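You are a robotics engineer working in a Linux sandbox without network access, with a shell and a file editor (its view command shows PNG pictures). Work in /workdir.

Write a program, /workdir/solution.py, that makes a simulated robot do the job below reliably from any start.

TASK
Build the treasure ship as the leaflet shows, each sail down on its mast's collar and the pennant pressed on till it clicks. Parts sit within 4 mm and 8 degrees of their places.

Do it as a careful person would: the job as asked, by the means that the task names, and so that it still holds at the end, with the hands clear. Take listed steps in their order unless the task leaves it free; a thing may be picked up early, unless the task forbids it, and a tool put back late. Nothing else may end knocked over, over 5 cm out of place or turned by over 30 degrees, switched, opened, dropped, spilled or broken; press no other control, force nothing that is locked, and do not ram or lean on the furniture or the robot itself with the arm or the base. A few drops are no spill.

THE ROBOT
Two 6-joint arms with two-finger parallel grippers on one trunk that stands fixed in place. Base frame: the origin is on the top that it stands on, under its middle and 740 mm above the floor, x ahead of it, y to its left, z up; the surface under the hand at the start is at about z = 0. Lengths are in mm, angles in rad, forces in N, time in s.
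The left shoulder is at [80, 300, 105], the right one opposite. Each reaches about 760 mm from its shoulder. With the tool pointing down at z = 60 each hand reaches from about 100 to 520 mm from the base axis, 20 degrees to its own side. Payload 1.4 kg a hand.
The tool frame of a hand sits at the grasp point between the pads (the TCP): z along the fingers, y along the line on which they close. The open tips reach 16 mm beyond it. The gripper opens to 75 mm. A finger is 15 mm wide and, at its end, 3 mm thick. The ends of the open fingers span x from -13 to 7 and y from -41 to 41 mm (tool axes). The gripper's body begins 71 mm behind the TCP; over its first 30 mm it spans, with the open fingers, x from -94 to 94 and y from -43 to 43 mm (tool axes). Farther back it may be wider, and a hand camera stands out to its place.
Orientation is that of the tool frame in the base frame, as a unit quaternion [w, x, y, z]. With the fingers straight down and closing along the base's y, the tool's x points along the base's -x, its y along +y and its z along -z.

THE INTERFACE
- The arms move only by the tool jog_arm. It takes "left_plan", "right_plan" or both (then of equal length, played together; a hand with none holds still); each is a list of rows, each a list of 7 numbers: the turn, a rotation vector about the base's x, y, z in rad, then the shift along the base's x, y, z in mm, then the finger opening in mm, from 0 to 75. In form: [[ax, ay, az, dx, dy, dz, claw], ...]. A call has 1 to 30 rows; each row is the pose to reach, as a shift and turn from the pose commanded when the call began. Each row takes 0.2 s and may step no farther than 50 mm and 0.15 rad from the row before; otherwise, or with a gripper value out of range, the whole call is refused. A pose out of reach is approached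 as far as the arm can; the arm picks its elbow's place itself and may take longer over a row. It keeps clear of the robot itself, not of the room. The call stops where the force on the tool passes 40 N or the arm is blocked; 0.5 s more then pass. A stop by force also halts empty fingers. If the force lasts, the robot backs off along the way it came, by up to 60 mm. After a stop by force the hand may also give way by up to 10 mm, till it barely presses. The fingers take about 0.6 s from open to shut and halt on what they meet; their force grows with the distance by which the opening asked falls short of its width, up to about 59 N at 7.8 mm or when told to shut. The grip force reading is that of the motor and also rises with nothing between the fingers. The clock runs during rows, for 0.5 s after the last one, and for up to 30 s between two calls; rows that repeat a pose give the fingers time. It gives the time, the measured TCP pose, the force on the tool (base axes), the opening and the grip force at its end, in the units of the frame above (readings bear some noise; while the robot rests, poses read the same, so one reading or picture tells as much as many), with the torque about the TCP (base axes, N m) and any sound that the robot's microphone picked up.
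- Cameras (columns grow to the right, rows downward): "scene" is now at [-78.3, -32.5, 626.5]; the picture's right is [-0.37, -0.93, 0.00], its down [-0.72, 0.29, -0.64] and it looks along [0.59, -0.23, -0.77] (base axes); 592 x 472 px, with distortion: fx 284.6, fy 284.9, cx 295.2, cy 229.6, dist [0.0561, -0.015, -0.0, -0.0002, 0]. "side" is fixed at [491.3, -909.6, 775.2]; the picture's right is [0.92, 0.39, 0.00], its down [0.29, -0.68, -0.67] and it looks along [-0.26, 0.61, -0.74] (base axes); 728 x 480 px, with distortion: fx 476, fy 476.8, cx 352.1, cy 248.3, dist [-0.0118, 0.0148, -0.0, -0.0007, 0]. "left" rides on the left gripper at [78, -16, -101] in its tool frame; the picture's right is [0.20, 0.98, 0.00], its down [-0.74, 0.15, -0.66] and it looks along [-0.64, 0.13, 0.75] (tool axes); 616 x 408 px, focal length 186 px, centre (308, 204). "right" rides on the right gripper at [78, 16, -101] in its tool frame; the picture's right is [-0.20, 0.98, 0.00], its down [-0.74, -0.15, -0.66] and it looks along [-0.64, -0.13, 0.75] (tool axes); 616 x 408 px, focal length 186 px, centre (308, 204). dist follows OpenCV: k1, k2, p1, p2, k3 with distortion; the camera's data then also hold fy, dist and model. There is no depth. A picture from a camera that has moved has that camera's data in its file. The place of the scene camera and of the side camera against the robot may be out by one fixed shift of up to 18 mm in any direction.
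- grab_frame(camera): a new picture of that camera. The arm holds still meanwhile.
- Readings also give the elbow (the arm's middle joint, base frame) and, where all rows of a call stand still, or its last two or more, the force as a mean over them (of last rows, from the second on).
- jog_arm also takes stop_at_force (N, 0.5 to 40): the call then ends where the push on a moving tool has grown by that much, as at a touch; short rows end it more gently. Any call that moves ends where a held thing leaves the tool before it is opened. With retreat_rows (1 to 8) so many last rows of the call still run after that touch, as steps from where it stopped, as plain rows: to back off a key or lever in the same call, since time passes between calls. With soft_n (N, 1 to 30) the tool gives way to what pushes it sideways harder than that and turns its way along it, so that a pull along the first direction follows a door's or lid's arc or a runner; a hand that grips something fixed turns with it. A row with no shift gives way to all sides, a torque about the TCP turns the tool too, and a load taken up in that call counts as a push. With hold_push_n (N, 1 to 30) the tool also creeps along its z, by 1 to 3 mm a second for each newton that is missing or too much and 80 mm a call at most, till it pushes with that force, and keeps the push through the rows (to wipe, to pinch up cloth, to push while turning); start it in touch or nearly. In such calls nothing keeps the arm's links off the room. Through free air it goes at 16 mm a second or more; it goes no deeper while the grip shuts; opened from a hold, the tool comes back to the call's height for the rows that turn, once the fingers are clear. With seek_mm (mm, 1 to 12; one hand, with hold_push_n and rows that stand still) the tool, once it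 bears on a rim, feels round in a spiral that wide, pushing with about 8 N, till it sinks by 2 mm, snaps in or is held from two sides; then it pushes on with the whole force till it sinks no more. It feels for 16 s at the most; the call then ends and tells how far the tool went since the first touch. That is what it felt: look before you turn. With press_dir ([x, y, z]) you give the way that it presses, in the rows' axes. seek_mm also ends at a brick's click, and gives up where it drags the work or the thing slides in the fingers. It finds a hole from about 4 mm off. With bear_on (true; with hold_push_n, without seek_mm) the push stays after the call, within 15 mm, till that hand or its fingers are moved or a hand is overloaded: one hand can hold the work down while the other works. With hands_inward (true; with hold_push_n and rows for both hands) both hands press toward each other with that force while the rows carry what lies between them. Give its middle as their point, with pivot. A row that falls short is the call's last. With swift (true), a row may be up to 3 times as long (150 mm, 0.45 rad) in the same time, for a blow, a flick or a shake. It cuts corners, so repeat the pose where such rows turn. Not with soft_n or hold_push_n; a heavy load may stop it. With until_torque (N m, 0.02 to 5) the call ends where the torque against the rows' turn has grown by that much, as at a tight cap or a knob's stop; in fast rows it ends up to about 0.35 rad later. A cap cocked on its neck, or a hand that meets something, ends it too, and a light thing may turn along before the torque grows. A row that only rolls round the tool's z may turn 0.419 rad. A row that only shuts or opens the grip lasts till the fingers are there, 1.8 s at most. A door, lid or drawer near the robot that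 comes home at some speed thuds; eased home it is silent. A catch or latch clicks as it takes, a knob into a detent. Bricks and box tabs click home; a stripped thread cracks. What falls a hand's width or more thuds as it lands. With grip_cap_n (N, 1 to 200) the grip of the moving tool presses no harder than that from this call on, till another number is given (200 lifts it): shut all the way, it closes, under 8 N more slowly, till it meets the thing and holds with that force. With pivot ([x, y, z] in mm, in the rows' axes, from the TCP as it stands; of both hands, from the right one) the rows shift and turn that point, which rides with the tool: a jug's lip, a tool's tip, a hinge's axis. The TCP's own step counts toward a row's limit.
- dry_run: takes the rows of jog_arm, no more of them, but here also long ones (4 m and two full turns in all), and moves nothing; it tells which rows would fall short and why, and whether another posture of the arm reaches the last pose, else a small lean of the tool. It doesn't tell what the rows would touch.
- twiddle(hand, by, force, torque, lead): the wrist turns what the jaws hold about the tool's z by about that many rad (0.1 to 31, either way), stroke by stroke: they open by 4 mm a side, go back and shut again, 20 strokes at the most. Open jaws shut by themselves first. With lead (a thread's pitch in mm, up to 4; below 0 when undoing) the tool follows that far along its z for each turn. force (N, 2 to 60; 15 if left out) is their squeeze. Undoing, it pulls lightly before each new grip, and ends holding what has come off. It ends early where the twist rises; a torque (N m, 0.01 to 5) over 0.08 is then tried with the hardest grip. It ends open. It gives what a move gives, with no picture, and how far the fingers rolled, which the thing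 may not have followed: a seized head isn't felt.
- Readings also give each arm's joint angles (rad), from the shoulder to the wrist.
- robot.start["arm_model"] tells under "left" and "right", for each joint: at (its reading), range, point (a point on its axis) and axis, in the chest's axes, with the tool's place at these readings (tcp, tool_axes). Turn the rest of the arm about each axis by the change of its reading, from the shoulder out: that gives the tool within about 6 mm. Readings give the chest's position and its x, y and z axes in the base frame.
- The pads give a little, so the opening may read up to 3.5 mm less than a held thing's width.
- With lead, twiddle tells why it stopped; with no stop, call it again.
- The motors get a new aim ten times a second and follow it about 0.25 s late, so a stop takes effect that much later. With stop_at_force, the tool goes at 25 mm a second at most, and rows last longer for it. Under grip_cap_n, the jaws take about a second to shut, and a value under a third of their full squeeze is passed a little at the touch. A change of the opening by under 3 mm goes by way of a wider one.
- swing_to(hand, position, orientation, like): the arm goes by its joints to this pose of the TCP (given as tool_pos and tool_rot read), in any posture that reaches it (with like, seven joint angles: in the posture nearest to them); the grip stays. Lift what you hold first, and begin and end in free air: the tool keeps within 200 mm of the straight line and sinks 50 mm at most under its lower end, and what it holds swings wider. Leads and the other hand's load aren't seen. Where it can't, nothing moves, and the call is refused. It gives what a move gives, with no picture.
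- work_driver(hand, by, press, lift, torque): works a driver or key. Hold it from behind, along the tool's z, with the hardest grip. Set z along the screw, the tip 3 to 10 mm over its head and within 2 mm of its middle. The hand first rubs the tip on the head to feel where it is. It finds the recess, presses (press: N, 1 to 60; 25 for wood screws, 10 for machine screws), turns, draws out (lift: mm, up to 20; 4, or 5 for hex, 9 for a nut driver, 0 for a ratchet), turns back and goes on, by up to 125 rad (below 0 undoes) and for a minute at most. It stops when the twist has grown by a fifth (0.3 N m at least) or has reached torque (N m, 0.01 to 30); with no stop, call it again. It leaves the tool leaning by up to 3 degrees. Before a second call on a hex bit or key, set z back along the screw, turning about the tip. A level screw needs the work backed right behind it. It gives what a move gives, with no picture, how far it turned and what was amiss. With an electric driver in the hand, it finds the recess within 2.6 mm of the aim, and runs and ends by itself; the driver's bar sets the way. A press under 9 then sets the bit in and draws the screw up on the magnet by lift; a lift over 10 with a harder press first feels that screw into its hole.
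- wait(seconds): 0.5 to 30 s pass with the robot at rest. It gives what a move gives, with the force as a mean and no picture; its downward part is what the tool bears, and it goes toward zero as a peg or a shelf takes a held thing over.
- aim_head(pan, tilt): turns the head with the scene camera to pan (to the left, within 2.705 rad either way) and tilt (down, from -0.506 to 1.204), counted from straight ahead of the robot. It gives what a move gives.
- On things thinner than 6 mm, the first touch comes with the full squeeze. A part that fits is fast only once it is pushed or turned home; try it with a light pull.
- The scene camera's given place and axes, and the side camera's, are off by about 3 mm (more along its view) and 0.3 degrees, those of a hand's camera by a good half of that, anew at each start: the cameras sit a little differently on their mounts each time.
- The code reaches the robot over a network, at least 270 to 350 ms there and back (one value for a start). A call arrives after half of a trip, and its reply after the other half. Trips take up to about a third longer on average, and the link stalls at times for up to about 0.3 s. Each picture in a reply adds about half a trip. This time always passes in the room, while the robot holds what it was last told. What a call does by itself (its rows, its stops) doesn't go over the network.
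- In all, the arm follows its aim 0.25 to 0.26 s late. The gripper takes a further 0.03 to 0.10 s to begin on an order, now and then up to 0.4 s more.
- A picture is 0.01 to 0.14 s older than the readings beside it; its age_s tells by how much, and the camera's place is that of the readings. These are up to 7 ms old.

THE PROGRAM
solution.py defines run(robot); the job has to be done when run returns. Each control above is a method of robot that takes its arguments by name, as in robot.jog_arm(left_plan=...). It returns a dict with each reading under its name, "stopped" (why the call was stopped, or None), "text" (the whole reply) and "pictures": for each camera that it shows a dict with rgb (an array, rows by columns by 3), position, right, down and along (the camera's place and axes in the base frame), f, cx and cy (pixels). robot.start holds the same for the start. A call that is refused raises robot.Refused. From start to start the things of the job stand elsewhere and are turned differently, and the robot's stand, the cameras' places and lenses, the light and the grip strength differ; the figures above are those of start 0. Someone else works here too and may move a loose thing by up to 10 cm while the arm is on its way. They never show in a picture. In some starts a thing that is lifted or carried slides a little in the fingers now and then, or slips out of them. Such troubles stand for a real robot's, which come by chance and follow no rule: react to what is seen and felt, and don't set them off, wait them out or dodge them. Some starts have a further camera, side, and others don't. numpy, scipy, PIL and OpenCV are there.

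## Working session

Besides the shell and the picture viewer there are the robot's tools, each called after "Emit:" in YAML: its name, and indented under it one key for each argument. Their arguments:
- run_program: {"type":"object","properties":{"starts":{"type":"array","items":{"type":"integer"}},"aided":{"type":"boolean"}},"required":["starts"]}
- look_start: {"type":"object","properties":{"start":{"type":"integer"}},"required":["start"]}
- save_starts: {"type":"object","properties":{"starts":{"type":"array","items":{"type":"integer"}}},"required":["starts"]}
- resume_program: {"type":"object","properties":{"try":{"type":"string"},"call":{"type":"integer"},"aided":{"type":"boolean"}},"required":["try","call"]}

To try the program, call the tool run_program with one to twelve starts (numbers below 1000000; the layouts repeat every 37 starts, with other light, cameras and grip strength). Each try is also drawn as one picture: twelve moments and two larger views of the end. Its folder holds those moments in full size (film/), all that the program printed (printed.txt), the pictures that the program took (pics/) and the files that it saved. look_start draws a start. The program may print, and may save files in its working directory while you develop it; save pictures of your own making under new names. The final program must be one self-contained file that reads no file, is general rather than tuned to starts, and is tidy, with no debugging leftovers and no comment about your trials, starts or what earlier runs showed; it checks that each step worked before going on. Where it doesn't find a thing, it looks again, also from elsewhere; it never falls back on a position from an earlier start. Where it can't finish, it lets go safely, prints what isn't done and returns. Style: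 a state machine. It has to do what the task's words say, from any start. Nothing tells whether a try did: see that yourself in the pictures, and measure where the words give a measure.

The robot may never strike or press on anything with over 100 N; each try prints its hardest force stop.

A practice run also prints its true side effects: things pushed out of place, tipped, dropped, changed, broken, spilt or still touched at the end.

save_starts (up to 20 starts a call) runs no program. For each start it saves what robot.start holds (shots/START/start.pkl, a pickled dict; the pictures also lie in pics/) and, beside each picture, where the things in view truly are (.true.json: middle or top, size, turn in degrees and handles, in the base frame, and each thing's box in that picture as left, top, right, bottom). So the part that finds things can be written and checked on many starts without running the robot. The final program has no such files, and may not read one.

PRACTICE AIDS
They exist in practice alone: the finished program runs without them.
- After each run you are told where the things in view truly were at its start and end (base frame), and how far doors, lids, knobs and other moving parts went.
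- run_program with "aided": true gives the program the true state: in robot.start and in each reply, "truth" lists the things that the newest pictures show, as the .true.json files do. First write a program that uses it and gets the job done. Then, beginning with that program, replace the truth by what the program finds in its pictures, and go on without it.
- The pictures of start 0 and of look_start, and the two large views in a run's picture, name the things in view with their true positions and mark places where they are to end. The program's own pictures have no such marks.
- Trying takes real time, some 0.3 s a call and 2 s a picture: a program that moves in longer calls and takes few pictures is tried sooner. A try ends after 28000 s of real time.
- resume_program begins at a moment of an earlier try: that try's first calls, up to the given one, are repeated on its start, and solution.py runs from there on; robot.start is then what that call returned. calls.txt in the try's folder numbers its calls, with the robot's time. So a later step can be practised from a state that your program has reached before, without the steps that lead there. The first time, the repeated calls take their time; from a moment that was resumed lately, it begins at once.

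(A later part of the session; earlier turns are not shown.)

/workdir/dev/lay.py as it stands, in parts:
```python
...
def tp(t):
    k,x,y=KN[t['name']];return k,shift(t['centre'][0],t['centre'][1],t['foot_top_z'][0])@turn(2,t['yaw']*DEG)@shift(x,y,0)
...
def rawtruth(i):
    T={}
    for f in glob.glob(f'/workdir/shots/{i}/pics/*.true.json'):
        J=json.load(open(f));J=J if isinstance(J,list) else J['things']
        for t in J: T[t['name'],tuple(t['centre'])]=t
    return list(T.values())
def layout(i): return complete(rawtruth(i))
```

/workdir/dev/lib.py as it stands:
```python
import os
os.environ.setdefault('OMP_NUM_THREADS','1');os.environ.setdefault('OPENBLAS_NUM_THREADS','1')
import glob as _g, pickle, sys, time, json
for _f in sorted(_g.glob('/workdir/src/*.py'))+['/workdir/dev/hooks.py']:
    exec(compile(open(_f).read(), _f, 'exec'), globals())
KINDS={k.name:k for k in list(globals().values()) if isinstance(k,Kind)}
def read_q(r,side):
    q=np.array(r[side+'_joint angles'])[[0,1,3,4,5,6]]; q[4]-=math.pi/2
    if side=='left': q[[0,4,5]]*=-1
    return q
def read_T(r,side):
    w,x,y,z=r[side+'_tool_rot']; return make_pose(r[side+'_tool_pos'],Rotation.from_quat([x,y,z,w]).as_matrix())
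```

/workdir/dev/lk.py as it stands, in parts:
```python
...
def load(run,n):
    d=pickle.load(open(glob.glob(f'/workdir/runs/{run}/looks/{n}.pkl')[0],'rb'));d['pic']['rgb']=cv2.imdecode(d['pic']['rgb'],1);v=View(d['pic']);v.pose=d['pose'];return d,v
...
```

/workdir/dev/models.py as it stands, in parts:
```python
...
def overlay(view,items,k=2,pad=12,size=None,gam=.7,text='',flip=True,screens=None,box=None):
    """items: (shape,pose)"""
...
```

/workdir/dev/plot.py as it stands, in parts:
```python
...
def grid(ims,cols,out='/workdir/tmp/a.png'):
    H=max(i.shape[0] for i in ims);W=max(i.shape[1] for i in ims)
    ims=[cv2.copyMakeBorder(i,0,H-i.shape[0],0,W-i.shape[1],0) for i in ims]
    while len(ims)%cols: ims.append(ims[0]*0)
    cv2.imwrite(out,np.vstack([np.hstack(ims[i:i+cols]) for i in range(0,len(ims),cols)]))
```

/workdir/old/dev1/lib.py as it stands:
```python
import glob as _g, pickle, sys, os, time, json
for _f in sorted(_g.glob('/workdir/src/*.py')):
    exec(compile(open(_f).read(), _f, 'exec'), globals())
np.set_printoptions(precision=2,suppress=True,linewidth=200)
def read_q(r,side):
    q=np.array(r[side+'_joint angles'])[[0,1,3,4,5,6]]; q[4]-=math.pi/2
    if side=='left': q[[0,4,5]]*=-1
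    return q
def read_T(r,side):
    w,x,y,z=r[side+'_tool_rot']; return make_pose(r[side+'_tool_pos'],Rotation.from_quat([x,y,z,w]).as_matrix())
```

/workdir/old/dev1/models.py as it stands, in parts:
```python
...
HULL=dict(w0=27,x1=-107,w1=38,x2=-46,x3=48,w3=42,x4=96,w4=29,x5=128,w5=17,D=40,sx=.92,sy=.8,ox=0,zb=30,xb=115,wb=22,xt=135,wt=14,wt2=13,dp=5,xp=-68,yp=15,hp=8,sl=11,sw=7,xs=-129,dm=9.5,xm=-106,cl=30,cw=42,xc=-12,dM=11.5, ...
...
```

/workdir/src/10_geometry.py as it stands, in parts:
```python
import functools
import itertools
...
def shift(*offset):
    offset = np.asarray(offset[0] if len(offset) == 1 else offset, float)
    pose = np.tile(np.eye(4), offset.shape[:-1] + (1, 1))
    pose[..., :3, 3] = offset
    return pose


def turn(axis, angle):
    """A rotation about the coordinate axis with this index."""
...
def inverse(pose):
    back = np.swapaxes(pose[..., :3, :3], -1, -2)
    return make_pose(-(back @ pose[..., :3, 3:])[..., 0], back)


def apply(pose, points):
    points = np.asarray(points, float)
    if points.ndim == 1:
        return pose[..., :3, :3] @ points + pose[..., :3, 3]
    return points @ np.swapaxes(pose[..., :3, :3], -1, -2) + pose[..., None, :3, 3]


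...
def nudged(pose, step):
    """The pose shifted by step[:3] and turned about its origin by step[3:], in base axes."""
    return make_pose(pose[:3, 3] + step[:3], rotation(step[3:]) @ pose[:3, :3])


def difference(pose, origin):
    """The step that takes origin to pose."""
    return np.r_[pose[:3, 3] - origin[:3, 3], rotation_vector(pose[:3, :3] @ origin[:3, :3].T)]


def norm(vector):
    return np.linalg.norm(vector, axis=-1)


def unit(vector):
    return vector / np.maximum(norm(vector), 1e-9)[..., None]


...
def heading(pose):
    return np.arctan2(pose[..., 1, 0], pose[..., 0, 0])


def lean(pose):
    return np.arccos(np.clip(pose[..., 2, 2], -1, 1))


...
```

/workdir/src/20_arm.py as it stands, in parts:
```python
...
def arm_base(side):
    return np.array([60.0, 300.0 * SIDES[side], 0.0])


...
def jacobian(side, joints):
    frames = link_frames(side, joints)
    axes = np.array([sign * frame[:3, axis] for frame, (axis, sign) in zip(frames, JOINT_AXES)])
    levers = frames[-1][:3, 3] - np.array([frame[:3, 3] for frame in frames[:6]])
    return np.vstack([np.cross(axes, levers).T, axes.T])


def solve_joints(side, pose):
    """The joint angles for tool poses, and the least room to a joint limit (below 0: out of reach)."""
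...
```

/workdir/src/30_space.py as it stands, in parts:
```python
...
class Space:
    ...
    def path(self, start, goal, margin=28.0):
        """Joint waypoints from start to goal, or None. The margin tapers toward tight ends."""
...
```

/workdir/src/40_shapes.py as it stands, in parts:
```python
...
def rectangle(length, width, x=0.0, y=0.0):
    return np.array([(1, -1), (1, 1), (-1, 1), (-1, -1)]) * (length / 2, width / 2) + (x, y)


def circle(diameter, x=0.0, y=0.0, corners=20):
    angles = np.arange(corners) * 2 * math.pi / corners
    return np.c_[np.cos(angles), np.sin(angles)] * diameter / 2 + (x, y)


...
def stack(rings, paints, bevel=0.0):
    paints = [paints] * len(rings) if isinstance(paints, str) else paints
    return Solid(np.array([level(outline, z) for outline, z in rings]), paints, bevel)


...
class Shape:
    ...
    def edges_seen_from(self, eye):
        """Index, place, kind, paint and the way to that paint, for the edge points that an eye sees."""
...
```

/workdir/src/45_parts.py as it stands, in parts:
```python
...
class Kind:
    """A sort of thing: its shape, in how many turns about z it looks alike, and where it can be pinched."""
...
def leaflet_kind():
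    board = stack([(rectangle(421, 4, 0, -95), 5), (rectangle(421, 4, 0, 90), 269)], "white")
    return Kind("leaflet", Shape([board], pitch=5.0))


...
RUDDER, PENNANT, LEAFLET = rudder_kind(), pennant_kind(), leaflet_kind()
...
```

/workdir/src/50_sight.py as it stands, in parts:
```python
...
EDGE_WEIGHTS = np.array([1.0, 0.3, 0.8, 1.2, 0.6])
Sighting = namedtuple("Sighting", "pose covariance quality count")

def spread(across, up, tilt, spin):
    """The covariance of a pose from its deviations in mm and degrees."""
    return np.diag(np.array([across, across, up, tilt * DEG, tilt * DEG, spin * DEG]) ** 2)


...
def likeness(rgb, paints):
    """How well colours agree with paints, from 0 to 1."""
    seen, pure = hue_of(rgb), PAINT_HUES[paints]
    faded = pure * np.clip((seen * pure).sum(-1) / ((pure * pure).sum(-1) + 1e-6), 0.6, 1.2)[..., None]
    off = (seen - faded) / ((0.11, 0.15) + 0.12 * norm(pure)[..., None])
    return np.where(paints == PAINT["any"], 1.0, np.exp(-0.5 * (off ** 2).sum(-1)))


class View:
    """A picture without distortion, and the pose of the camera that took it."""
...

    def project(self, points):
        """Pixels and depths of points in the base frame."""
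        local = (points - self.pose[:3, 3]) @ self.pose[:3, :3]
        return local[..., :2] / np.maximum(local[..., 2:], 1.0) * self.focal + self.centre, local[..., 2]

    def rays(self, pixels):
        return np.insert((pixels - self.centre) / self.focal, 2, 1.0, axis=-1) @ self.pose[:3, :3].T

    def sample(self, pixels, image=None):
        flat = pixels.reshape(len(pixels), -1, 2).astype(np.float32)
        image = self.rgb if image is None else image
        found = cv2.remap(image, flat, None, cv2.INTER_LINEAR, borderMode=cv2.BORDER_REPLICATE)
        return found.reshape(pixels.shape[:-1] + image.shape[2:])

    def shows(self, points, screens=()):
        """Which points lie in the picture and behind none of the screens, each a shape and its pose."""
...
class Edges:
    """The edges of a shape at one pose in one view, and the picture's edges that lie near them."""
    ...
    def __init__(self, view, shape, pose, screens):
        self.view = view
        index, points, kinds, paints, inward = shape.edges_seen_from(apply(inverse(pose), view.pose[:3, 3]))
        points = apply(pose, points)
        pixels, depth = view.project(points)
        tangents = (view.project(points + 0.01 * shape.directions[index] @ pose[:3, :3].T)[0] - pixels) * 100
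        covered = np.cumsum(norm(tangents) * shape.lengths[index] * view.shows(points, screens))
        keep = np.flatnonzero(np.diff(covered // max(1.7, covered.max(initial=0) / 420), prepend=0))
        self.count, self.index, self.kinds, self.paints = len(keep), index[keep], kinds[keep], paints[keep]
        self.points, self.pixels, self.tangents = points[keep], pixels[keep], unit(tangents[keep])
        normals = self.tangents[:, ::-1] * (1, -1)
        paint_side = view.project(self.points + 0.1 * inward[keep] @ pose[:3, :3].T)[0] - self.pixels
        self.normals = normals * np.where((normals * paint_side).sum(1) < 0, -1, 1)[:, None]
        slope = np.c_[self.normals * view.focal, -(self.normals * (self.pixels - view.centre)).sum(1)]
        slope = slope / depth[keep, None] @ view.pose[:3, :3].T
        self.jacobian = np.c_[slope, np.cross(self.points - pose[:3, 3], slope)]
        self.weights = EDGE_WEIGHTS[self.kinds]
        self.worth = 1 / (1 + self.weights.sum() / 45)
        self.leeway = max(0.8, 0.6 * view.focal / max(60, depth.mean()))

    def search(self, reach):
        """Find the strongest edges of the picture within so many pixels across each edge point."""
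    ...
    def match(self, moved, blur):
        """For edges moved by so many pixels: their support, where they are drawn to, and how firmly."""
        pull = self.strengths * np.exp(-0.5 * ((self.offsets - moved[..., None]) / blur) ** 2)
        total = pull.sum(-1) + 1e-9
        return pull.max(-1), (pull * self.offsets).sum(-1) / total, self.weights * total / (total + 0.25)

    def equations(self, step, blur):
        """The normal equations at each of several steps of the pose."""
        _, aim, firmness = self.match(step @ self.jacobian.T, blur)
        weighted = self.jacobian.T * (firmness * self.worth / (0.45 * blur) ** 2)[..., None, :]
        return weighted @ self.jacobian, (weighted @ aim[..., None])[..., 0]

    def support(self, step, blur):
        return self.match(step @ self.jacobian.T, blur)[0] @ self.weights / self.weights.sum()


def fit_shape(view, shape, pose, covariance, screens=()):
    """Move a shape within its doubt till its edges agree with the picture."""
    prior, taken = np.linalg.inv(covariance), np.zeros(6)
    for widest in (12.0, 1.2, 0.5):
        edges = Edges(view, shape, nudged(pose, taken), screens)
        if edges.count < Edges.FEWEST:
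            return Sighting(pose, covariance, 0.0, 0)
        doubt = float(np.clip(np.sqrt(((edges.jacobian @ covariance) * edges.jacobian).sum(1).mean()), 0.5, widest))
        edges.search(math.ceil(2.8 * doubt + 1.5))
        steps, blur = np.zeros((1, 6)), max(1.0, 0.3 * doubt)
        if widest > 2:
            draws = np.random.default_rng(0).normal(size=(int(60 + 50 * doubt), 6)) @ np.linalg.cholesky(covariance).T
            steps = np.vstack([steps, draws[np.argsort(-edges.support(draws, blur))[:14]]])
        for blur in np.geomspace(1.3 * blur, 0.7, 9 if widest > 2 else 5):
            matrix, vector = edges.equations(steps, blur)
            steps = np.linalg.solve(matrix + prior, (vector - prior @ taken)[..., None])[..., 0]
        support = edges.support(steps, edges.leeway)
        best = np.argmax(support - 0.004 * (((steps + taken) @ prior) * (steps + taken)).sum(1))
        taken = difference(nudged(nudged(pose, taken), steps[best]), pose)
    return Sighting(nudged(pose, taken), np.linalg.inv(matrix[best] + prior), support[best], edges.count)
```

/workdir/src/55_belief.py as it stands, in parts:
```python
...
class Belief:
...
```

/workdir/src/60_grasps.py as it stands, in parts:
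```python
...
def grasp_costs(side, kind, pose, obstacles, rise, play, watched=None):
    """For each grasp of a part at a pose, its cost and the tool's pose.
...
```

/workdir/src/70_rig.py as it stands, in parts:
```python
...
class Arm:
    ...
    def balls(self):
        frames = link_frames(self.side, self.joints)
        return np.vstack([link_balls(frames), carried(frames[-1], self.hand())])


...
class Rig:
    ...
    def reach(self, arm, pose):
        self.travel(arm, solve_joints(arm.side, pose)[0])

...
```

```bash
cd /workdir/dev; python lk.py 013_5 10 12 197 199 146 230 297 309 ; cat models.py data.py plot.py | head -100
```

```text
from data import *
def overlay(view,items,k=2,pad=12,size=None,gam=.7,text='',flip=True,screens=None,box=None):
    """items: (shape,pose)"""
    E=[Edges(view,s,p,[i for i in (screens or items) if i[1] is not p]) for s,p in items];E=[e for e in E if e.count>=1]
    if not E and box is None: return np.zeros((50,50,3),np.uint8)
    P=np.vstack([e.pixels for e in E]) if box is None else np.array(box);lo=P.min(0)-pad;hi=P.max(0)+pad
    if size: k=size/(hi-lo).max();c=(lo+hi)/2;lo=c-size/k/2;hi=c+size/k/2
    o,sg=(hi,-1) if flip else (lo,1)
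    im=cv2.warpAffine(view.rgb[...,::-1],np.array([[sg/k,0,o[0]],[0,sg/k,o[1]]]),tuple(np.round((hi-lo)*k).astype(int)),flags=cv2.INTER_CUBIC|cv2.WARP_INVERSE_MAP)
    im=(255*(im.clip(0,255)/255)**gam).astype(np.uint8)
    for e in E:
        e.search(3);sup=e.match(np.zeros(e.count),.8)[0]
        for p,u in zip(e.pixels,sup): cv2.circle(im,tuple(np.round(sg*(p-o)*k*16).astype(int)),10,(0,255,0) if u>.4 else (255,0,255),-1,cv2.LINE_AA,4)
    cv2.putText(im,text,(2,12),0,.4,(0,255,255))
    return im
def shape_jac(e,sh,dP,pose):
    sl=e.jacobian[:,:3]@pose[:3,:3];i=e.index
    loc=apply(inverse(pose),e.points);db=(loc-sh.points[i])/np.maximum(sh.bevels[i],1e-6)[:,None]
    return np.array([(sl*((s2.points[i]-sh.points[i])+db*(s2.bevels[i]-sh.bevels[i])[:,None])).sum(1)/h for s2,h in dP]).T.reshape(e.count,-1)
def variants(make,p,keys):
    sh=make(p);dP=[]
    for k in keys:
        for e in(1e-4,-1e-4):
            s2=make({**p,k:p[k]+e})
            if len(s2.points)==len(sh.points): break
        else: s2=sh;print('rigid',k)
        dP.append((s2,e))
    return sh,dP
from lib import *
from plot import *
import glob
def shots(pattern):
    out=[]
    for f in sorted(glob.glob(f'/workdir/runs/{pattern}/log.pkl')):
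        l=pickle.load(open(f,'rb'));T={}
        for n,k,r in l:
            for t in r.get('truth',[]): T[t['name'],tuple(t['centre'])]=t
        for i,(n,k,r) in enumerate(l):
            if 'left_tool_pos' in r: last=r
            if n=='grab_frame':
                h=k['camera'];p=r['pictures'][h];nm=r.get('what');t=None
                c=[t for t in T.values() if nm and nm in t['name']]
                if c: t=min(c,key=lambda t:abs(norm(np.array(t['centre'])-arm_base(h))-330))
                out.append(dict(run=f.split('/')[-2],i=i,cam=h,p=p,what=nm,t=t,truth=list(T.values()),last=last,C=make_pose(p['position'],np.array([p['right'],p['down'],p['along']]).T)))
    return out
def crop(s,size,out=300,im=None):
    p=s['p'];c=apply(inverse(s['C']),s['t']['centre']);u=c[:2]/c[2]*p['f']+[p['cx'],p['cy']];r=size/c[2]*p['f']/2
    k=2*r/out
    M=np.array([[-k,0,u[0]+r],[0,-k,u[1]+r]])
    im=cv2.warpAffine(p['rgb'][...,::-1],M,(out,out),flags=cv2.INTER_CUBIC|cv2.WARP_INVERSE_MAP)
    im=(255*(im/255.)**.7).astype(np.uint8)
    cv2.putText(im,'%s %d %.0f'%(s['run'][9:],s['i'],c[2]),(2,12),0,.4,(0,255,255));return im
def projp(p,C,Xw):
    c=(Xw-C[:3,3])@C[:3,:3]
    x=c[...,:2]/np.maximum(c[...,2:],1);r2=(x**2).sum(-1,keepdims=True);d=p.get('dist',[0,0])
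    x=x*(1+d[0]*r2+d[1]*r2**2)
    return x*[p['f'],p.get('fy',p['f'])]+[p['cx']-.5,p['cy']-.5]
def rect(items,axes,level,ur,vr,k,step=10,gam=.7,lines=True):
    """items: (picture, camera pose in body frame); median of views on a plane"""
    u,v=np.meshgrid(np.arange(ur[0],ur[1],1/k),np.arange(vr[1],vr[0],-1/k))
    P=np.full(u.shape+(3,),float(level));P[...,axes[0]]=u;P[...,axes[1]]=v
    A=[]
    for p,C in items:
        uv=projp(p,C,P).astype(np.float32)
        im=cv2.remap(p['rgb'][...,::-1].astype(np.float32),uv[...,0],uv[...,1],cv2.INTER_CUBIC,borderValue=(np.nan,)*3)
        A.append(im)
    im=np.nan_to_num(np.nanmedian(A,0) if len(A)>1 else A[0])
    im=(255*(np.clip(im,0,255)/255)**gam).astype(np.uint8)
    for a in range(int(np.ceil(ur[0]/step))*step,int(ur[1]),step):
        x=int(round((a-ur[0])*k))
        for b in range(int(np.ceil(vr[0]/step))*step,int(vr[1]),step):
            y=int(round((vr[1]-b)*k));cv2.drawMarker(im,(x,y),(255,255,0),cv2.MARKER_CROSS,5)
            cv2.putText(im,str(b),(0,y+4),0,.35,(255,255,255))
        cv2.putText(im,str(a),(x-10,10),0,.35,(255,255,255))
    return im
def tpose(t):
    return shift(t['centre'][0],t['centre'][1],t['foot_top_z'][0])@turn(2,t['yaw']*DEG)
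import cv2,numpy as np
COL=[(255,0,0),(0,150,0),(0,0,255),(200,0,200),(0,160,200),(100,100,100),(200,160,0)]
def plot(series,title='',w=480,h=240,x=None,dots=False):
    im=np.full((h,w,3),255,np.uint8);S=[np.asarray(s,float) for s in series]
    lo=min(np.nanmin(s) for s in S);hi=max(np.nanmax(s) for s in S)+1e-9
    for i,s in enumerate(S):
        xs=np.arange(len(s)) if x is None else np.asarray(x,float)
        P=np.c_[35+(xs-xs.min())/(np.ptp(xs)+1e-9)*(w-45),h-15-(s-lo)/(hi-lo)*(h-35)].astype(int)
        if not dots: cv2.polylines(im,[P],False,COL[i%7],1)
        for p in P: cv2.circle(im,tuple(map(int,p)),2 if dots else 1,COL[i%7],-1)
    if lo<0<hi: y=int(h-15+lo/(hi-lo)*(h-35));cv2.line(im,(35,y),(w,y),(200,200,200))
    cv2.putText(im,'%.3g'%hi,(0,25),0,.4,(0,0,0));cv2.putText(im,'%.3g'%lo,(0,h-12),0,.4,(0,0,0));cv2.putText(im,title+'  x:%.3g..%.3g'%(xs.min(),xs.max()),(60,12),0,.45,(0,0,0))
    cv2.rectangle(im,(0,0),(w-1,h-1),(0,0,0));return im
def grid(ims,cols,out='/workdir/tmp/a.png'):
    H=max(i.shape[0] for i in ims);W=max(i.shape[1] for i in ims)
    ims=[cv2.copyMakeBorder(i,0,H-i.shape[0],0,W-i.shape[1],0) for i in ims]
    while len(ims)%cols: ims.append(ims[0]*0)
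    cv2.imwrite(out,np.vstack([np.hstack(ims[i:i+cols]) for i in range(0,len(ims),cols)]))
```

View /workdir/tmp/a.png

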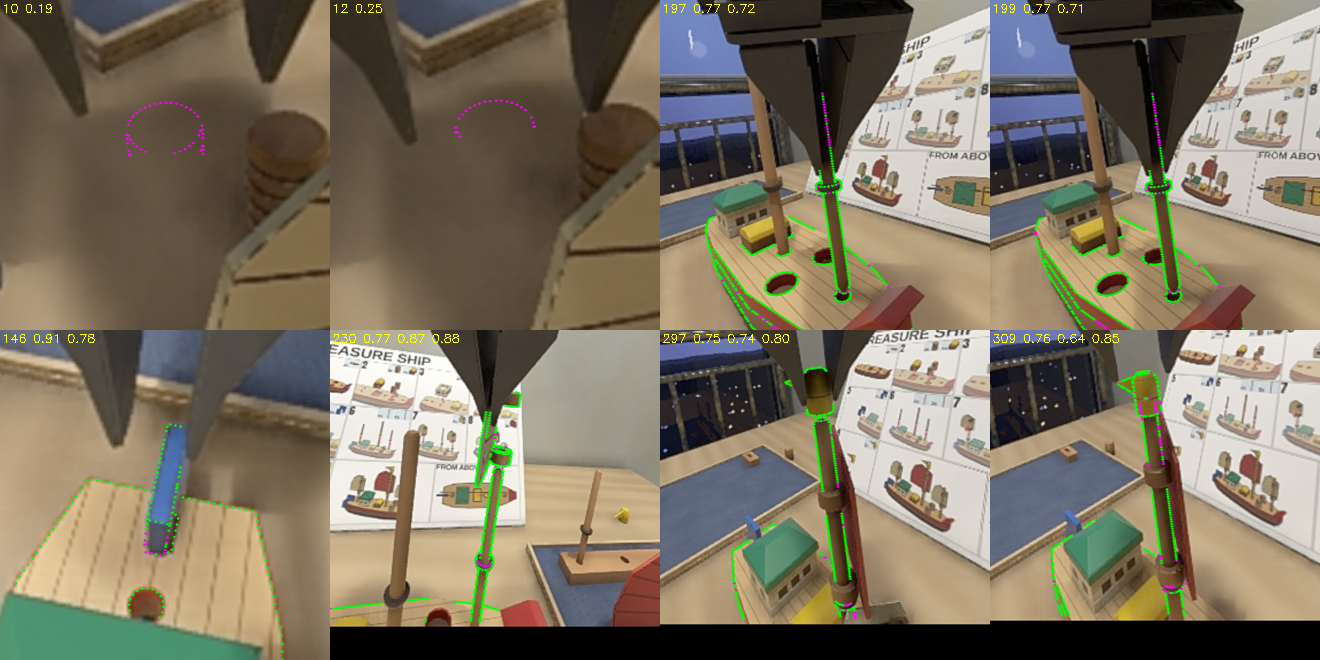

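```bash
cd /workdir; ls runs/013_start20 runs/013_start20/film; tail -2 runs/013_start20/calls.txt | cut -c1-300; cat tmp/feas.py; cd dev; python - <<'E'
from lk import *
d,v=load('013_start20',124)
print(solve_joints('left',d['tool'])[0].round(2).tolist(), d['tool'][:3,3])
for k,p in d['all']: print(k,p[:3,3],round(heading(p)/DEG))
E
grep "=====" ../runs/013_start20/log.txt
```

```text
runs/013_start20:
calls.txt
film
film.png
log.txt
looks
pics
printed.txt
solution.py

runs/013_start20/film:
00_0s.png
01_22s.png
02_41s.png
03_53s.png
04_72s.png
05_90s.png
06_109s.png
07_130s.png
08_156s.png
09_175s.png
10_209s.png
11_242s.png
125 238.4 s jog_arm
126 241.6 s jog_arm
import sys,time; sys.path.insert(0,'/workdir/dev');t0=time.time()
from lay import *
print('load',time.time()-t0)
for k in dict.fromkeys(s.kind for s in STEPS): print(k.name,len(grasps_of(k).poses),len(k.balls),[np.round(-r[2,:3],1).tolist() for r in k.rests])
print([s.name[:8] for s in STEPS])
for i in range(37):
    L=layout(i);H=dict(L)[HULL];seat={None:H};out=[];t0=time.time()
    for s in STEPS:
        S=seat[s.name]=seat[s.bearer]@shift(s.seat);best=(np.inf,None);info=''
        for j,(k,P) in enumerate(L):
            if k is not s.kind or any(P is v for v in seat.values()): continue
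            ob=[(a.shape,b) for a,b in L if b is not P];pk={};pl={}
            for h in SIDES:
                pk[h]=grasp_costs(h,k,P,ob,LIFT,7)[0];pl[h]=grasp_costs(h,k,S,ob,s.entries[0]+HOVER,4,apply(S,[0,0,s.entries[0]]))[0]
                c=(pk[h]+pl[h]).min()
                if c<=best[0]: best=(c,j,h)
            info='['+''.join(h[0] for h in SIDES if pk[h].min()<99)+'>'+''.join(h[0] for h in SIDES if pl[h].min()<99)+']'
        if best[1] is None: out.append('?');L.append((s.kind,S));continue
        L[best[1]]=(s.kind,S);out.append('%s%.0f'%(best[2][0],best[0]) if best[0]<99 else info)
    print(i,np.round(H[:2,3]),round(heading(H)/DEG),' '.join(out),'%.0fs'%(time.time()-t0),flush=True)
[0.34, 0.34, 1.55, 1.26, 0.0, -1.23] [395.7 373.4  93.2]
hull [285.5 -19.5  -0. ] 18
short mast [ 420. -209.    8.] -94
small sail [ 363.5 -377.5    8. ] -91
tall mast [ 416. -279.    8.] -94
large sail [ 336.2 -263.     8. ] -94
short mast [ 411. -348.    8.] -94
small sail [  69.1 -124.     0. ] -143
cabin [220.1 -40.5  42. ] 18
roof [219.8 -39.6  62. ] 18
chest [273.3 -22.8  32.1] -162
barrel [230. 384.   8.] -54
barrel [330.9  15.5  29.5] -43
rudder [394.3 369.1  37. ] -90
pennant [ 292.1 -273.2    8. ] 8
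rigging tray [ 331. -273.    0.] -94
cargo tray [325. 325.   0.] -90
leaflet [600.   1.   0.] -90
6/10 ===== port barrel left 3.77 grasp [-4.   0.  31.3] [ 0.3  0.  -1. ] 20
30/55 ===== chest left 5.09 grasp [-1.5  0.  29. ] [ 0.  0. -1.] 40
59/109 ===== cabin left 4.37 grasp [ 0.   4.  25.3] [ 0.  -0.3 -1. ] 42
85/158 ===== roof left 4.27 grasp [ 0.   4.  20.3] [ 0.  -0.3 -1. ] 48
113/208 ===== rudder left 4.87 grasp [-4.5  0.  56. ] [ 0.  0. -1.] 6.0
```

View /workdir/runs/013_start20/film/11_242s.png

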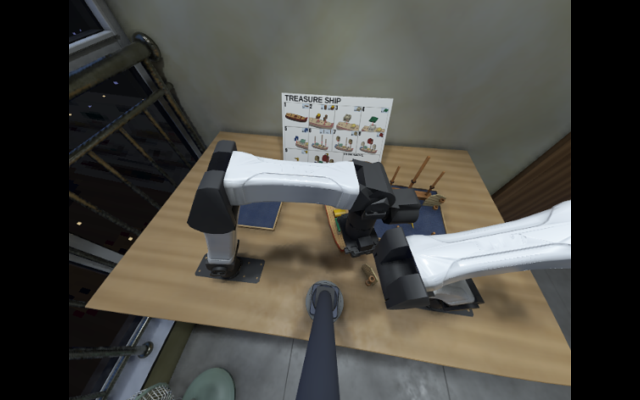

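```bash
cd /workdir; cat > dev/top.py <<'E'
from lay import *
from plot import grid
def topview(L,text='',k=.3,mark=None,balls=None):
    im=np.full((int(760*k),int(1400*k),3),235,np.uint8);px=lambda P:np.round(np.c_[700-P[:,1],680-P[:,0]]*k).astype(int)
    for kind,p in sorted(L,key=lambda a:apply(a[1],a[0].shape.corners)[:,2].max()*(1 if a[0].pinches else .01)):
        for s in kind.shape.solids:
            c=np.array(PAINTS[s.paints[-1]][::-1])*1.6
            cv2.fillConvexPoly(im,cv2.convexHull(px(apply(p,s.rings.reshape(-1,3)))),c.tolist())
    for b in FIXED_BALLS[FIXED_BALLS[:,2]<70]: cv2.circle(im,tuple(map(int,px(b[None])[0])),int(b[3]*k),(0,0,0),1)
    if balls is not None:
        for b in balls: cv2.circle(im,tuple(map(int,px(b[None])[0])),int(b[3]*k),(255,0,0),1)
    if mark is not None: cv2.circle(im,tuple(map(int,px(np.array([mark]))[0])),14,(0,0,255),1)
    cv2.putText(im,text,(2,12),0,.42,(0,0,0));cv2.rectangle(im,(0,0),im.shape[1::-1],(0,0,0));return im
E
cd dev; python - <<'E'
from top import *
ims=[]
for kind,ii in((ROOF,(8,34)),(PENNANT,(4,10,18,28,34,36)),(SMALL_SAIL,(21,29,30)),(RUDDER,(16,18,23,25))):
    for i in ii:
        L=layout(i)
        for k,P in L:
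            if k is kind:
                ob=[(a.shape,b) for a,b in L if b is not P]
                c=[grasp_costs(h,k,P,ob,LIFT,7)[0].min() for h in SIDES]
                if min(c)>99 or kind is RUDDER: ims.append(topview(L,'%d %s %s %d'%(i,k.name,P[:3,3].round(),heading(P)/DEG),mark=P[:3,3]));print(i,k.name,[round(norm(P[:2,3]-arm_base(h)[:2])) for h in SIDES])
grid(ims,3)
E
```

```text
8 roof [437, 682]
34 roof [492, 704]
4 pennant [554, 85]
10 pennant [607, 431]
18 pennant [771, 485]
34 pennant [1012, 610]
36 pennant [620, 123]
21 small sail [869, 509]
29 small sail [994, 511]
30 small sail [981, 560]
16 rudder [336, 661]
18 rudder [344, 665]
23 rudder [309, 639]
25 rudder [355, 680]
```

View /workdir/tmp/a.png

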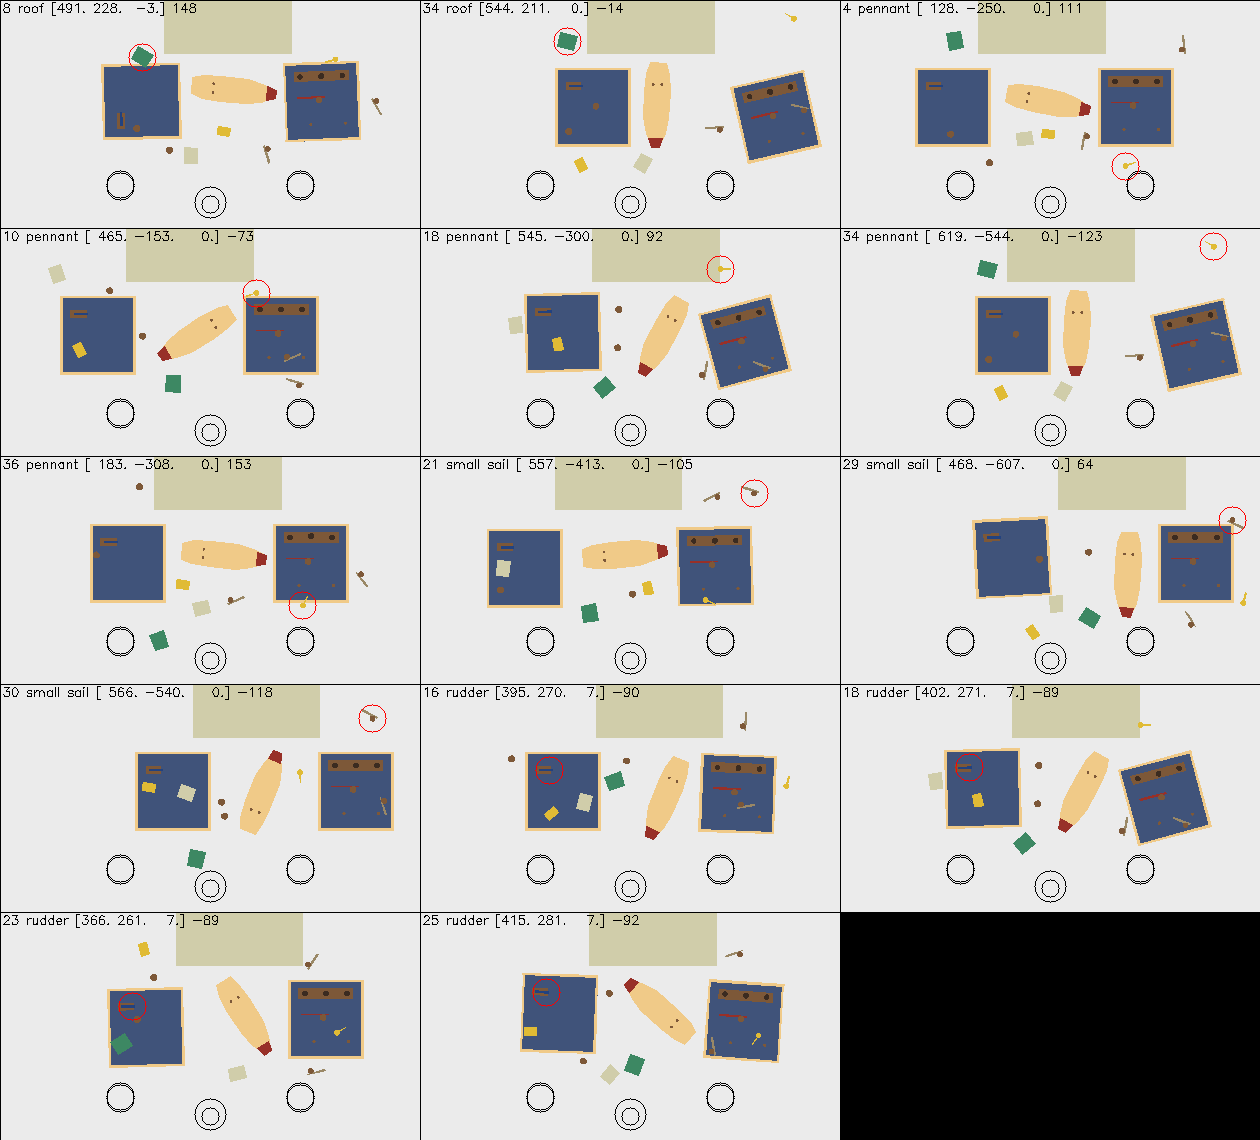

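```bash
cd /workdir
python - <<'E'
import re
p='src/50_sight.py';s=open(p).read()
s=s.replace('''        self.jacobian = np.c_[slope, np.cross(self.points - pose[:3, 3], slope)]
''','''        self.jacobian = np.c_[slope, np.cross(self.points - pose[:3, 3], slope), self.kinds == OUTLINE]
''')
s=s[:s.index('def fit_shape')]+'''def fit_shape(view, shape, pose, covariance, screens=()):
    """Move a shape within its doubt till its edges agree with the picture.

    A seventh unknown is the share of a pixel by which blur swells or shrinks the outline.
    """
    doubt = np.pad(covariance, (0, 1)) + np.diag([0] * 6 + [SWELL ** 2])
    prior, taken = np.linalg.inv(doubt), np.zeros(7)
    for widest in (30.0, 1.2, 0.5):
        edges = Edges(view, shape, nudged(pose, taken[:6]), screens)
        if edges.count < Edges.FEWEST:
            return Sighting(pose, covariance, 0.0, 0)
        pixels = float(np.clip(np.sqrt(((edges.jacobian @ doubt) * edges.jacobian).sum(1).mean()), 0.5, widest))
        if pixels > 9 and edges.count > 150:
            taken[:6] = difference(fit_shape(view.halved(), shape, pose, covariance, screens).pose, pose)
            continue
        edges.search(math.ceil(2.8 * min(pixels, 12) + 1.5))
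        steps, blur = np.zeros((1, 7)), float(np.clip(0.3 * pixels, 1.0, 3.5))
        if widest > 2:
            draws = np.random.default_rng(0).normal(size=(int(60 + 30 * min(pixels, 9) ** 2), 7)) @ np.linalg.cholesky(doubt).T
            steps = np.vstack([steps, draws[np.argsort(-edges.rough_support(draws, blur))[:14]]])
        for blur in np.geomspace(1.3 * blur, 0.7, 9 if widest > 2 else 5):
            matrix, vector = edges.equations(steps, blur)
            steps = np.linalg.solve(matrix + prior, (vector - prior @ taken)[..., None])[..., 0]
        support = edges.support(steps, edges.leeway)
        best = np.argmax(support - 0.004 * (((steps + taken) @ prior) * (steps + taken)).sum(1))
        taken[:6] = difference(nudged(nudged(pose, taken[:6]), steps[best, :6]), pose)
    return Sighting(nudged(pose, taken[:6]), np.linalg.inv(matrix[best] + prior)[:6, :6], support[best], edges.count)


def paint_agreement(view, shape, pose, screens):
    """How well the picture's colours agree with those of a shape's faces."""
    points = apply(pose, shape.skin)
    facing = (shape.skin_normals @ pose[:3, :3].T * unit(view.pose[:3, 3] - points)).sum(1)
    weights = np.maximum(facing, 0) * view.shows(points, screens)
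    return likeness(view.sample(view.project(points)[0]), shape.skin_paints) @ weights / (weights.sum() + 1e-6)
'''
s=s.replace('''    def support(self, step, blur):
        return self.match(step @ self.jacobian.T, blur)[0] @ self.weights / self.weights.sum()
''','''    def support(self, step, blur):
        return self.match(step @ self.jacobian.T, blur)[0] @ self.weights / self.weights.sum()

    def rough_support(self, steps, blur):
        """The support of many steps, read from a table."""
        table = self.match(np.arange(-24, 25)[:, None] * 0.5 * blur, blur)[0]
        rows = np.clip(steps @ self.jacobian.T / (0.5 * blur) + 24.5, 0, 48).astype(int)
        return table[rows, np.arange(self.count)] @ self.weights
''')
s=s.replace('''    def project(self, points):''','''    def halved(self):
        small = copy.copy(self)
        small.rgb, small.clear = cv2.pyrDown(self.rgb), self.clear[::2, ::2].copy()
        small.focal, small.centre, small.size = self.focal / 2, self.centre / 2, (self.size + 1) // 2
        return small

    def project(self, points):''')
s=s.replace('''Sighting = namedtuple''','''SWELL = 0.35
Sighting = namedtuple''')
s=s.replace('''    def rays(self, pixels):
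        return np.insert((pixels - self.centre) / self.focal, 2, 1.0, axis=-1) @ self.pose[:3, :3].T

''','''    def blot(self, image, solids, pose):
        """Clear the pixels of an image that solids cover."""
        for solid in solids:
            pixels, depth = self.project(apply(pose, solid.rings.reshape(-1, 3)))
            if (depth > 1).any():
                cv2.fillConvexPoly(image, cv2.convexHull(np.round(pixels).astype(np.int32)), 0)

    def blot_balls(self, balls):
        """Take what these balls cover as hidden."""
        columns, rows = np.meshgrid(np.arange(0, self.size[0], 4), np.arange(0, self.size[1], 4))
        rays = unit(np.insert((np.stack([columns, rows], -1) - self.centre) / self.focal, 2, 1.0, axis=-1))
        centres = apply(inverse(self.pose), balls[:, :3])
        free = (rays @ centres.T < np.sqrt(np.maximum(norm(centres) ** 2 - balls[:, 3] ** 2, 0))).all(-1)
        self.clear = self.clear * cv2.resize(free.astype(np.float32), tuple(self.size))

''')
open(p,'w').write(s)
p='src/10_geometry.py';s=open(p).read();s=s.replace('import functools','import copy\nimport functools');open(p,'w').write(s)
E
cat > src/52_spotting.py <<'E'
# --------------------------------------------------------------------------
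# Spotting: where in a picture a thing of some kind may be.
# --------------------------------------------------------------------------


def table_places(pitch):
    """A grid over the part of the table that the arms reach."""
    places = np.mgrid[-20:700:pitch, -900:900:pitch, :1].reshape(3, -1).T.astype(float)
    return places[np.min([norm(places - arm_base(side)) for side in SIDES], 0) < 680]


class EdgeMaps:
    """A view's edge strength in several directions. What known things cover counts as undecided."""

    DIRECTIONS, UNDECIDED, POINTS, TILE = 8, 0.25, 40, 70.0

    def __init__(self, view, screens):
        self.view, self.open = view, view.clear.copy()
        for shape, pose in screens:
            view.blot(self.open, [solid for solid in shape.solids if solid.paints[0] != "felt"], pose)
        self.open[[0, -1]] = self.open[:, [0, -1]] = 0
        self.open = cv2.erode(self.open, np.ones((3, 3))) > 0.99
        slopes = [cv2.Sobel(view.rgb, cv2.CV_32F, *order, scale=1 / 8) for order in ((1, 0), (0, 1))]
        angles = np.arange(self.DIRECTIONS) * math.pi / self.DIRECTIONS
        change = np.array([slopes[0] * math.sin(angle) - slopes[1] * math.cos(angle) for angle in angles])
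        power = (change.mean(-1) ** 2 + 2.5 * change.var(-1)) / (1.6 + 0.035 * view.rgb.mean(-1)) ** 2
        strength = power / (1 + power) * (power / (power.max(0) + 1e-6)) ** 2
        self.maps = np.where(self.open, [cv2.dilate(layer, np.ones((3, 3))) for layer in strength], np.float32(self.UNDECIDED))
        self.paints = np.array([np.where(self.open, likeness(view.rgb, np.array(paint)), self.UNDECIDED) for paint in PAINT.values()], np.float32)

    def read(self, maps, layers, places, points):
        """The mean over points, each in its layer of the maps, when they are shifted to each of the places."""
        view = self.view
        local = (apply(inverse(view.pose), places).T.astype(np.float32)[:, :, None]
                 + (points @ view.pose[:3, :3]).T.astype(np.float32)[:, None])
        scale = view.focal / np.maximum(local[2], 1)
        column, row = (np.clip(local[i] * scale + float(view.centre[i] + 0.5), 0, view.size[i] - 1).astype(int) for i in (0, 1))
        return maps[layers, row, column].mean(1)

    def scores(self, shape, pose, places):
        """How well a shape, posed so at the origin, fits at each of some places that lie close together."""
        middle = places.mean(0)
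        eye = apply(inverse(pose), self.view.pose[:3, 3] - middle)
        index, points, kinds = shape.edges_seen_from(eye)[:3]
        points, directions = apply(pose, points), shape.directions[index] @ pose[:3, :3].T
        tangents = self.view.project(points + middle + directions)[0] - self.view.project(points + middle)[0]
        layers = np.round(np.arctan2(tangents[:, 1], tangents[:, 0]) / math.pi * self.DIRECTIONS).astype(int) % self.DIRECTIONS
        edge = evenly(norm(tangents) * shape.lengths[index] * EDGE_WEIGHTS[kinds] ** 2, self.POINTS)
        skin = evenly(np.maximum((shape.skin_normals * unit(eye - shape.skin)).sum(1), 0), self.POINTS // 2)
        return (self.read(self.maps, layers[edge], places, points[edge])
                * (0.3 + 0.7 * self.read(self.paints, shape.skin_paints[skin], places, apply(pose, shape.skin[skin]))))

    def spot(self, kind, rests, places, count):
        """The likeliest poses of a kind that rests on one of the places."""
        shape, found = kind.shape, []
        main_paint = self.paints[np.bincount(shape.skin_paints[shape.skin_normals[:, 2] > -0.5]).argmax()]
        painted = cv2.dilate(cv2.blur(main_paint, (3, 3)), np.ones((15, 15)))[None]
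        turns = math.ceil(np.clip(shape.radius / 2.2, 18, 60) / kind.folds) if kind.folds < Kind.ROUND else 1
        for rest in rests:
            likely = places[self.read(painted, 0, places, apply(rest, shape.middle)[None]) > 0.35]
            tiles = np.unique(np.round(likely[:, :2] / max(self.TILE, shape.radius)) @ (1, 1000), return_inverse=True)[1]
            yaws = np.arange(turns) / turns / kind.folds if lean(rest) < 0.1 else np.arange(0, 1, min(1 / 20, 1.2 / shape.radius))
            for tile, pose in itertools.product(range(tiles.max(initial=-1) + 1), turn(2, 2 * math.pi * yaws) @ rest):
                near = likely[tiles == tile]
                scores = self.scores(shape, pose, near)
                found.append((scores.max(), shift(near[scores.argmax()]) @ pose))
        chosen = []
        for score, pose in sorted(found, key=lambda item: -item[0])[:200]:
            rivals = sum(norm(apply(pose, shape.middle) - apply(other, shape.middle)) < 0.7 * shape.radius for other in chosen)
            if score > 0.2 and rivals < 4 and len(chosen) < count:
                chosen.append(pose)
        return chosen


def evenly(weights, count):
    """So many indices, spread in proportion to the weights."""
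    return np.searchsorted(np.cumsum(weights), (np.arange(count) + 0.5) / count * weights.sum())
E
cat > tmp/big.py <<'E'
import sys; sys.path.insert(0,'/workdir/dev')
from lay import *
from models import overlay,grid
ims=[]
for i in map(int,sys.argv[1:]):
    S=pickle.load(open(f'/workdir/shots/{i}/start.pkl','rb'));v=View(S['pictures']['scene']);b=Belief()
    for h in SIDES: v.blot_balls(Arm(h,b,S).balls())
    T=dict(tp(t) for t in rawtruth(i));t0=time.time();M=EdgeMaps(v.halved(),[]);it=[];o=''
    for k in (HULL,RIGGING_TRAY,CARGO_TRAY,LEAFLET):
        C=M.spot(k,[np.eye(4)],table_places(10),8);F=[fit_shape(v,k.shape,p,spread(10,10,.4,4)) for p in C]
        if not F: o+=' | none';continue
        f=max(F,key=lambda f:f.quality*paint_agreement(v,k.shape,f.pose,[]));it.append((k.shape,f.pose))
        o+=' | %.2f %.2f %s'%(f.quality,paint_agreement(v,k.shape,f.pose,[]),dd(f.pose,T[k])[[0,1,2,5]].round().astype(int) if k in T else '?')
    print(i,o,'%.1fs'%(time.time()-t0));ims.append(overlay(v,it,k=.55,pad=0,box=[(0,0),v.size],flip=False,text=str(i)))
grid(ims,4)
E
python tmp/big.py 0 3 6 8 11 15 18 21 25 29 32 34
```

```text
0  | 0.69 0.86 [2 0 9 0] | 0.68 0.75 [ 41 631  12 -15] | 0.82 0.86 [ 1  2 12  0] | 0.77 0.85 ? 25.7s
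3  | 0.74 0.79 [ 2 -5  9  0] | 0.76 0.64 [ 1 -7  9  0] | 0.72 0.84 [ 4 -3  6  0] | 0.64 0.76 ? 20.6s
6  | 0.74 0.83 [-1 -3 -1  0] | 0.82 0.76 [-3 -3 -1  0] | 0.77 0.73 ? | 0.74 0.81 [106  -3  13 179] 22.2s
8  | 0.77 0.81 [ 3 -3  7  0] | 0.76 0.64 [ 2 -3  9 -1] | 0.74 0.87 [ 5 -1  2  1] | 0.68 0.85 ? 15.1s
11  | 0.69 0.85 [-9  5 11  0] | 0.73 0.73 [-7  3  9  0] | 0.64 0.87 [-11   8  11   0] | 0.66 0.83 ? 24.4s
15  | 0.82 0.89 [-1  6  4  0] | 0.75 0.74 [-1  4  6  0] | 0.76 0.90 [-4 10  2  1] | 0.32 0.88 ? 20.3s
18  | 0.84 0.87 [-1 -4 -1  0] | 0.71 0.70 [-2 -6 -2  0] | 0.76 0.86 [-1 -2 -1  0] | 0.68 0.88 ? 16.3s
21  | 0.81 0.84 [-1  3  6  0] | 0.77 0.71 [-2  3  7  0] | 0.78 0.93 [-1  4  4  0] | 0.64 0.77 ? 18.6s
25  | 0.75 0.87 [-2  8 12  0] | 0.73 0.65 [-4  7 12  0] | 0.75 0.84 [-2 10 15  0] | 0.70 0.70 ? 18.0s
29  | 0.71 0.88 [ 9  0 -3  0] | 0.68 0.74 [ 23 616   1   3] | 0.82 0.86 [5 3 1 0] | 0.67 0.86 ? 18.2s
32  | 0.82 0.91 [ 3 12  3  0] | 0.68 0.75 [ 9  9 -4  0] | 0.74 0.83 [ 6 17 -1  0] | 0.67 0.83 [-25  13   0   0] 22.6s
34  | 0.85 0.87 [ 5  4 10  0] | 0.69 0.74 [ 34 615  16 -13] | 0.85 0.85 [ 2  5 16  0] | 0.70 0.84 ? 19.6s
```

View /workdir/tmp/a.png

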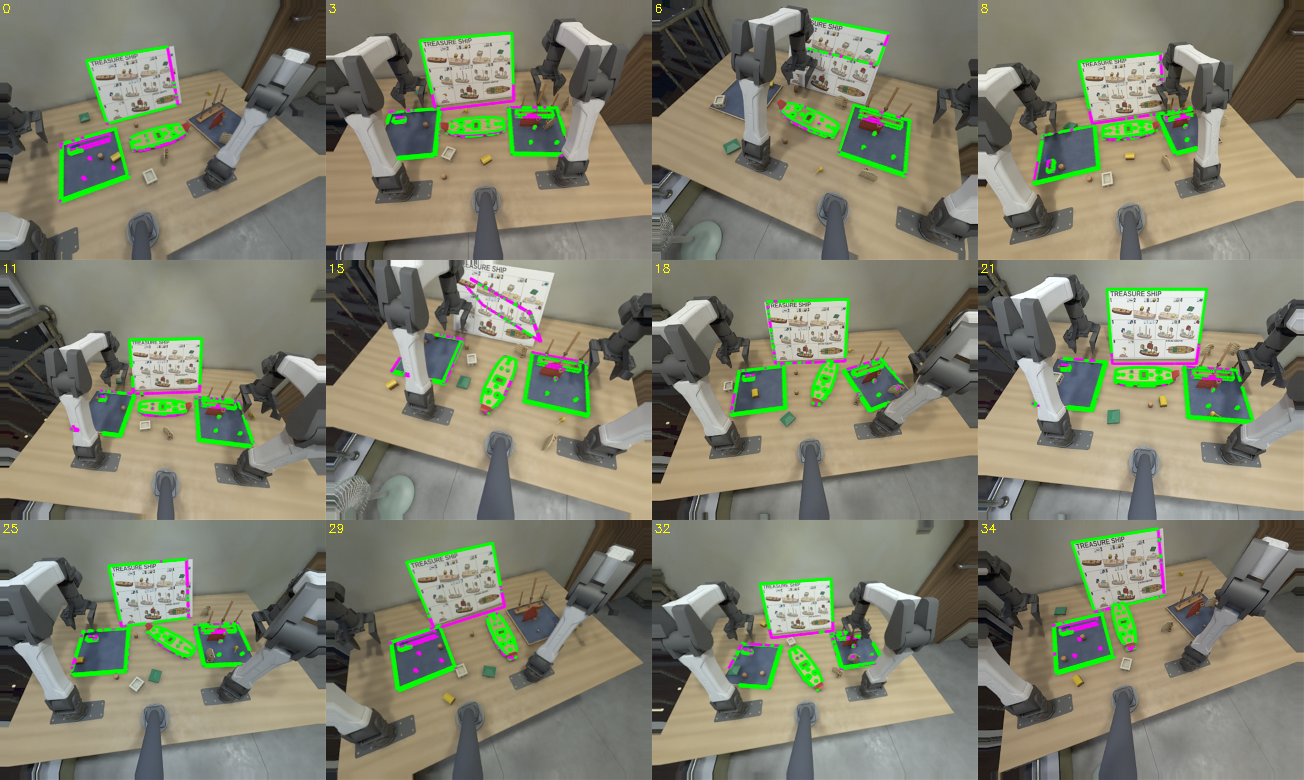

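```bash
cd /workdir; python - <<'E'
p='src/45_parts.py';s=open(p).read()
s=s.replace("stack([(rectangle(421, 4, 0, -95), 5), (rectangle(421, 4, 0, 90), 269)], \"white\")","stack([(rectangle(421, 4, 0, -90), 5), (rectangle(421, 4, 0, 59), 264)], \"white\")")
open(p,'w').write(s)
E
cat > tmp/leaf.py <<'E'
import sys; sys.path.insert(0,'/workdir/dev')
from lay import *
from models import overlay,grid
ims=[]
for i in range(37):
    S=pickle.load(open(f'/workdir/shots/{i}/start.pkl','rb'));R=rawtruth(i);T=dict(tp(t) for t in R)
    if LEAFLET not in T: continue
    for cam in ('scene','side'):
        if cam not in S['pictures']: continue
        v=View(S['pictures'][cam]);b=Belief()
        for h in SIDES: v.blot_balls(Arm(h,b,S).balls())
        f=fit_shape(v,HULL.shape,T[HULL],spread(8,8,.3,.5));d=f.pose[:3,3]-T[HULL][:3,3]
        g=fit_shape(v,LEAFLET.shape,shift(d)@T[LEAFLET],spread(10,5,3,1));print(i,cam,T[LEAFLET][:3,3],round(f.quality,2),round(g.quality,2),dd(g.pose,shift(d)@T[LEAFLET]))
        if cam=='side' and len(ims)<3: ims.append(overlay(v,[(LEAFLET.shape,shift(d)@T[LEAFLET])],size=330,flip=False,text=str(i)))
    last=[t for t in R if 'leaflet' in t['name']]
    if i>22: break
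print(last);grid(ims,3)
E
python tmp/leaf.py
```

```text
6 scene [586. 200.   0.] 0.73 0.91 [-11.3  -1.7   1.9   0.2   2.2  -0.1]
6 side [586. 200.   0.] 0.76 0.88 [-9.7 -2.1  7.6 -0.1  0.2  0. ]
32 scene [608. -20.   0.] 0.82 0.91 [-9.2  1.4  5.7  0.4  0.7  0.5]
32 side [608. -20.   0.] 0.71 0.88 [-5.1  6.  13.4  0.   0.6 -0. ]
[{'name': 'treasure ship leaflet', 'centre': [608.0, -20.0, 133.0], 'size': [420.0, 193.0, 265.0], 'yaw': -89.0, 'tilt': 0, 'foot_top_z': [0.0, 265.0], 'box': [0, 168, 225, 408]}]
```

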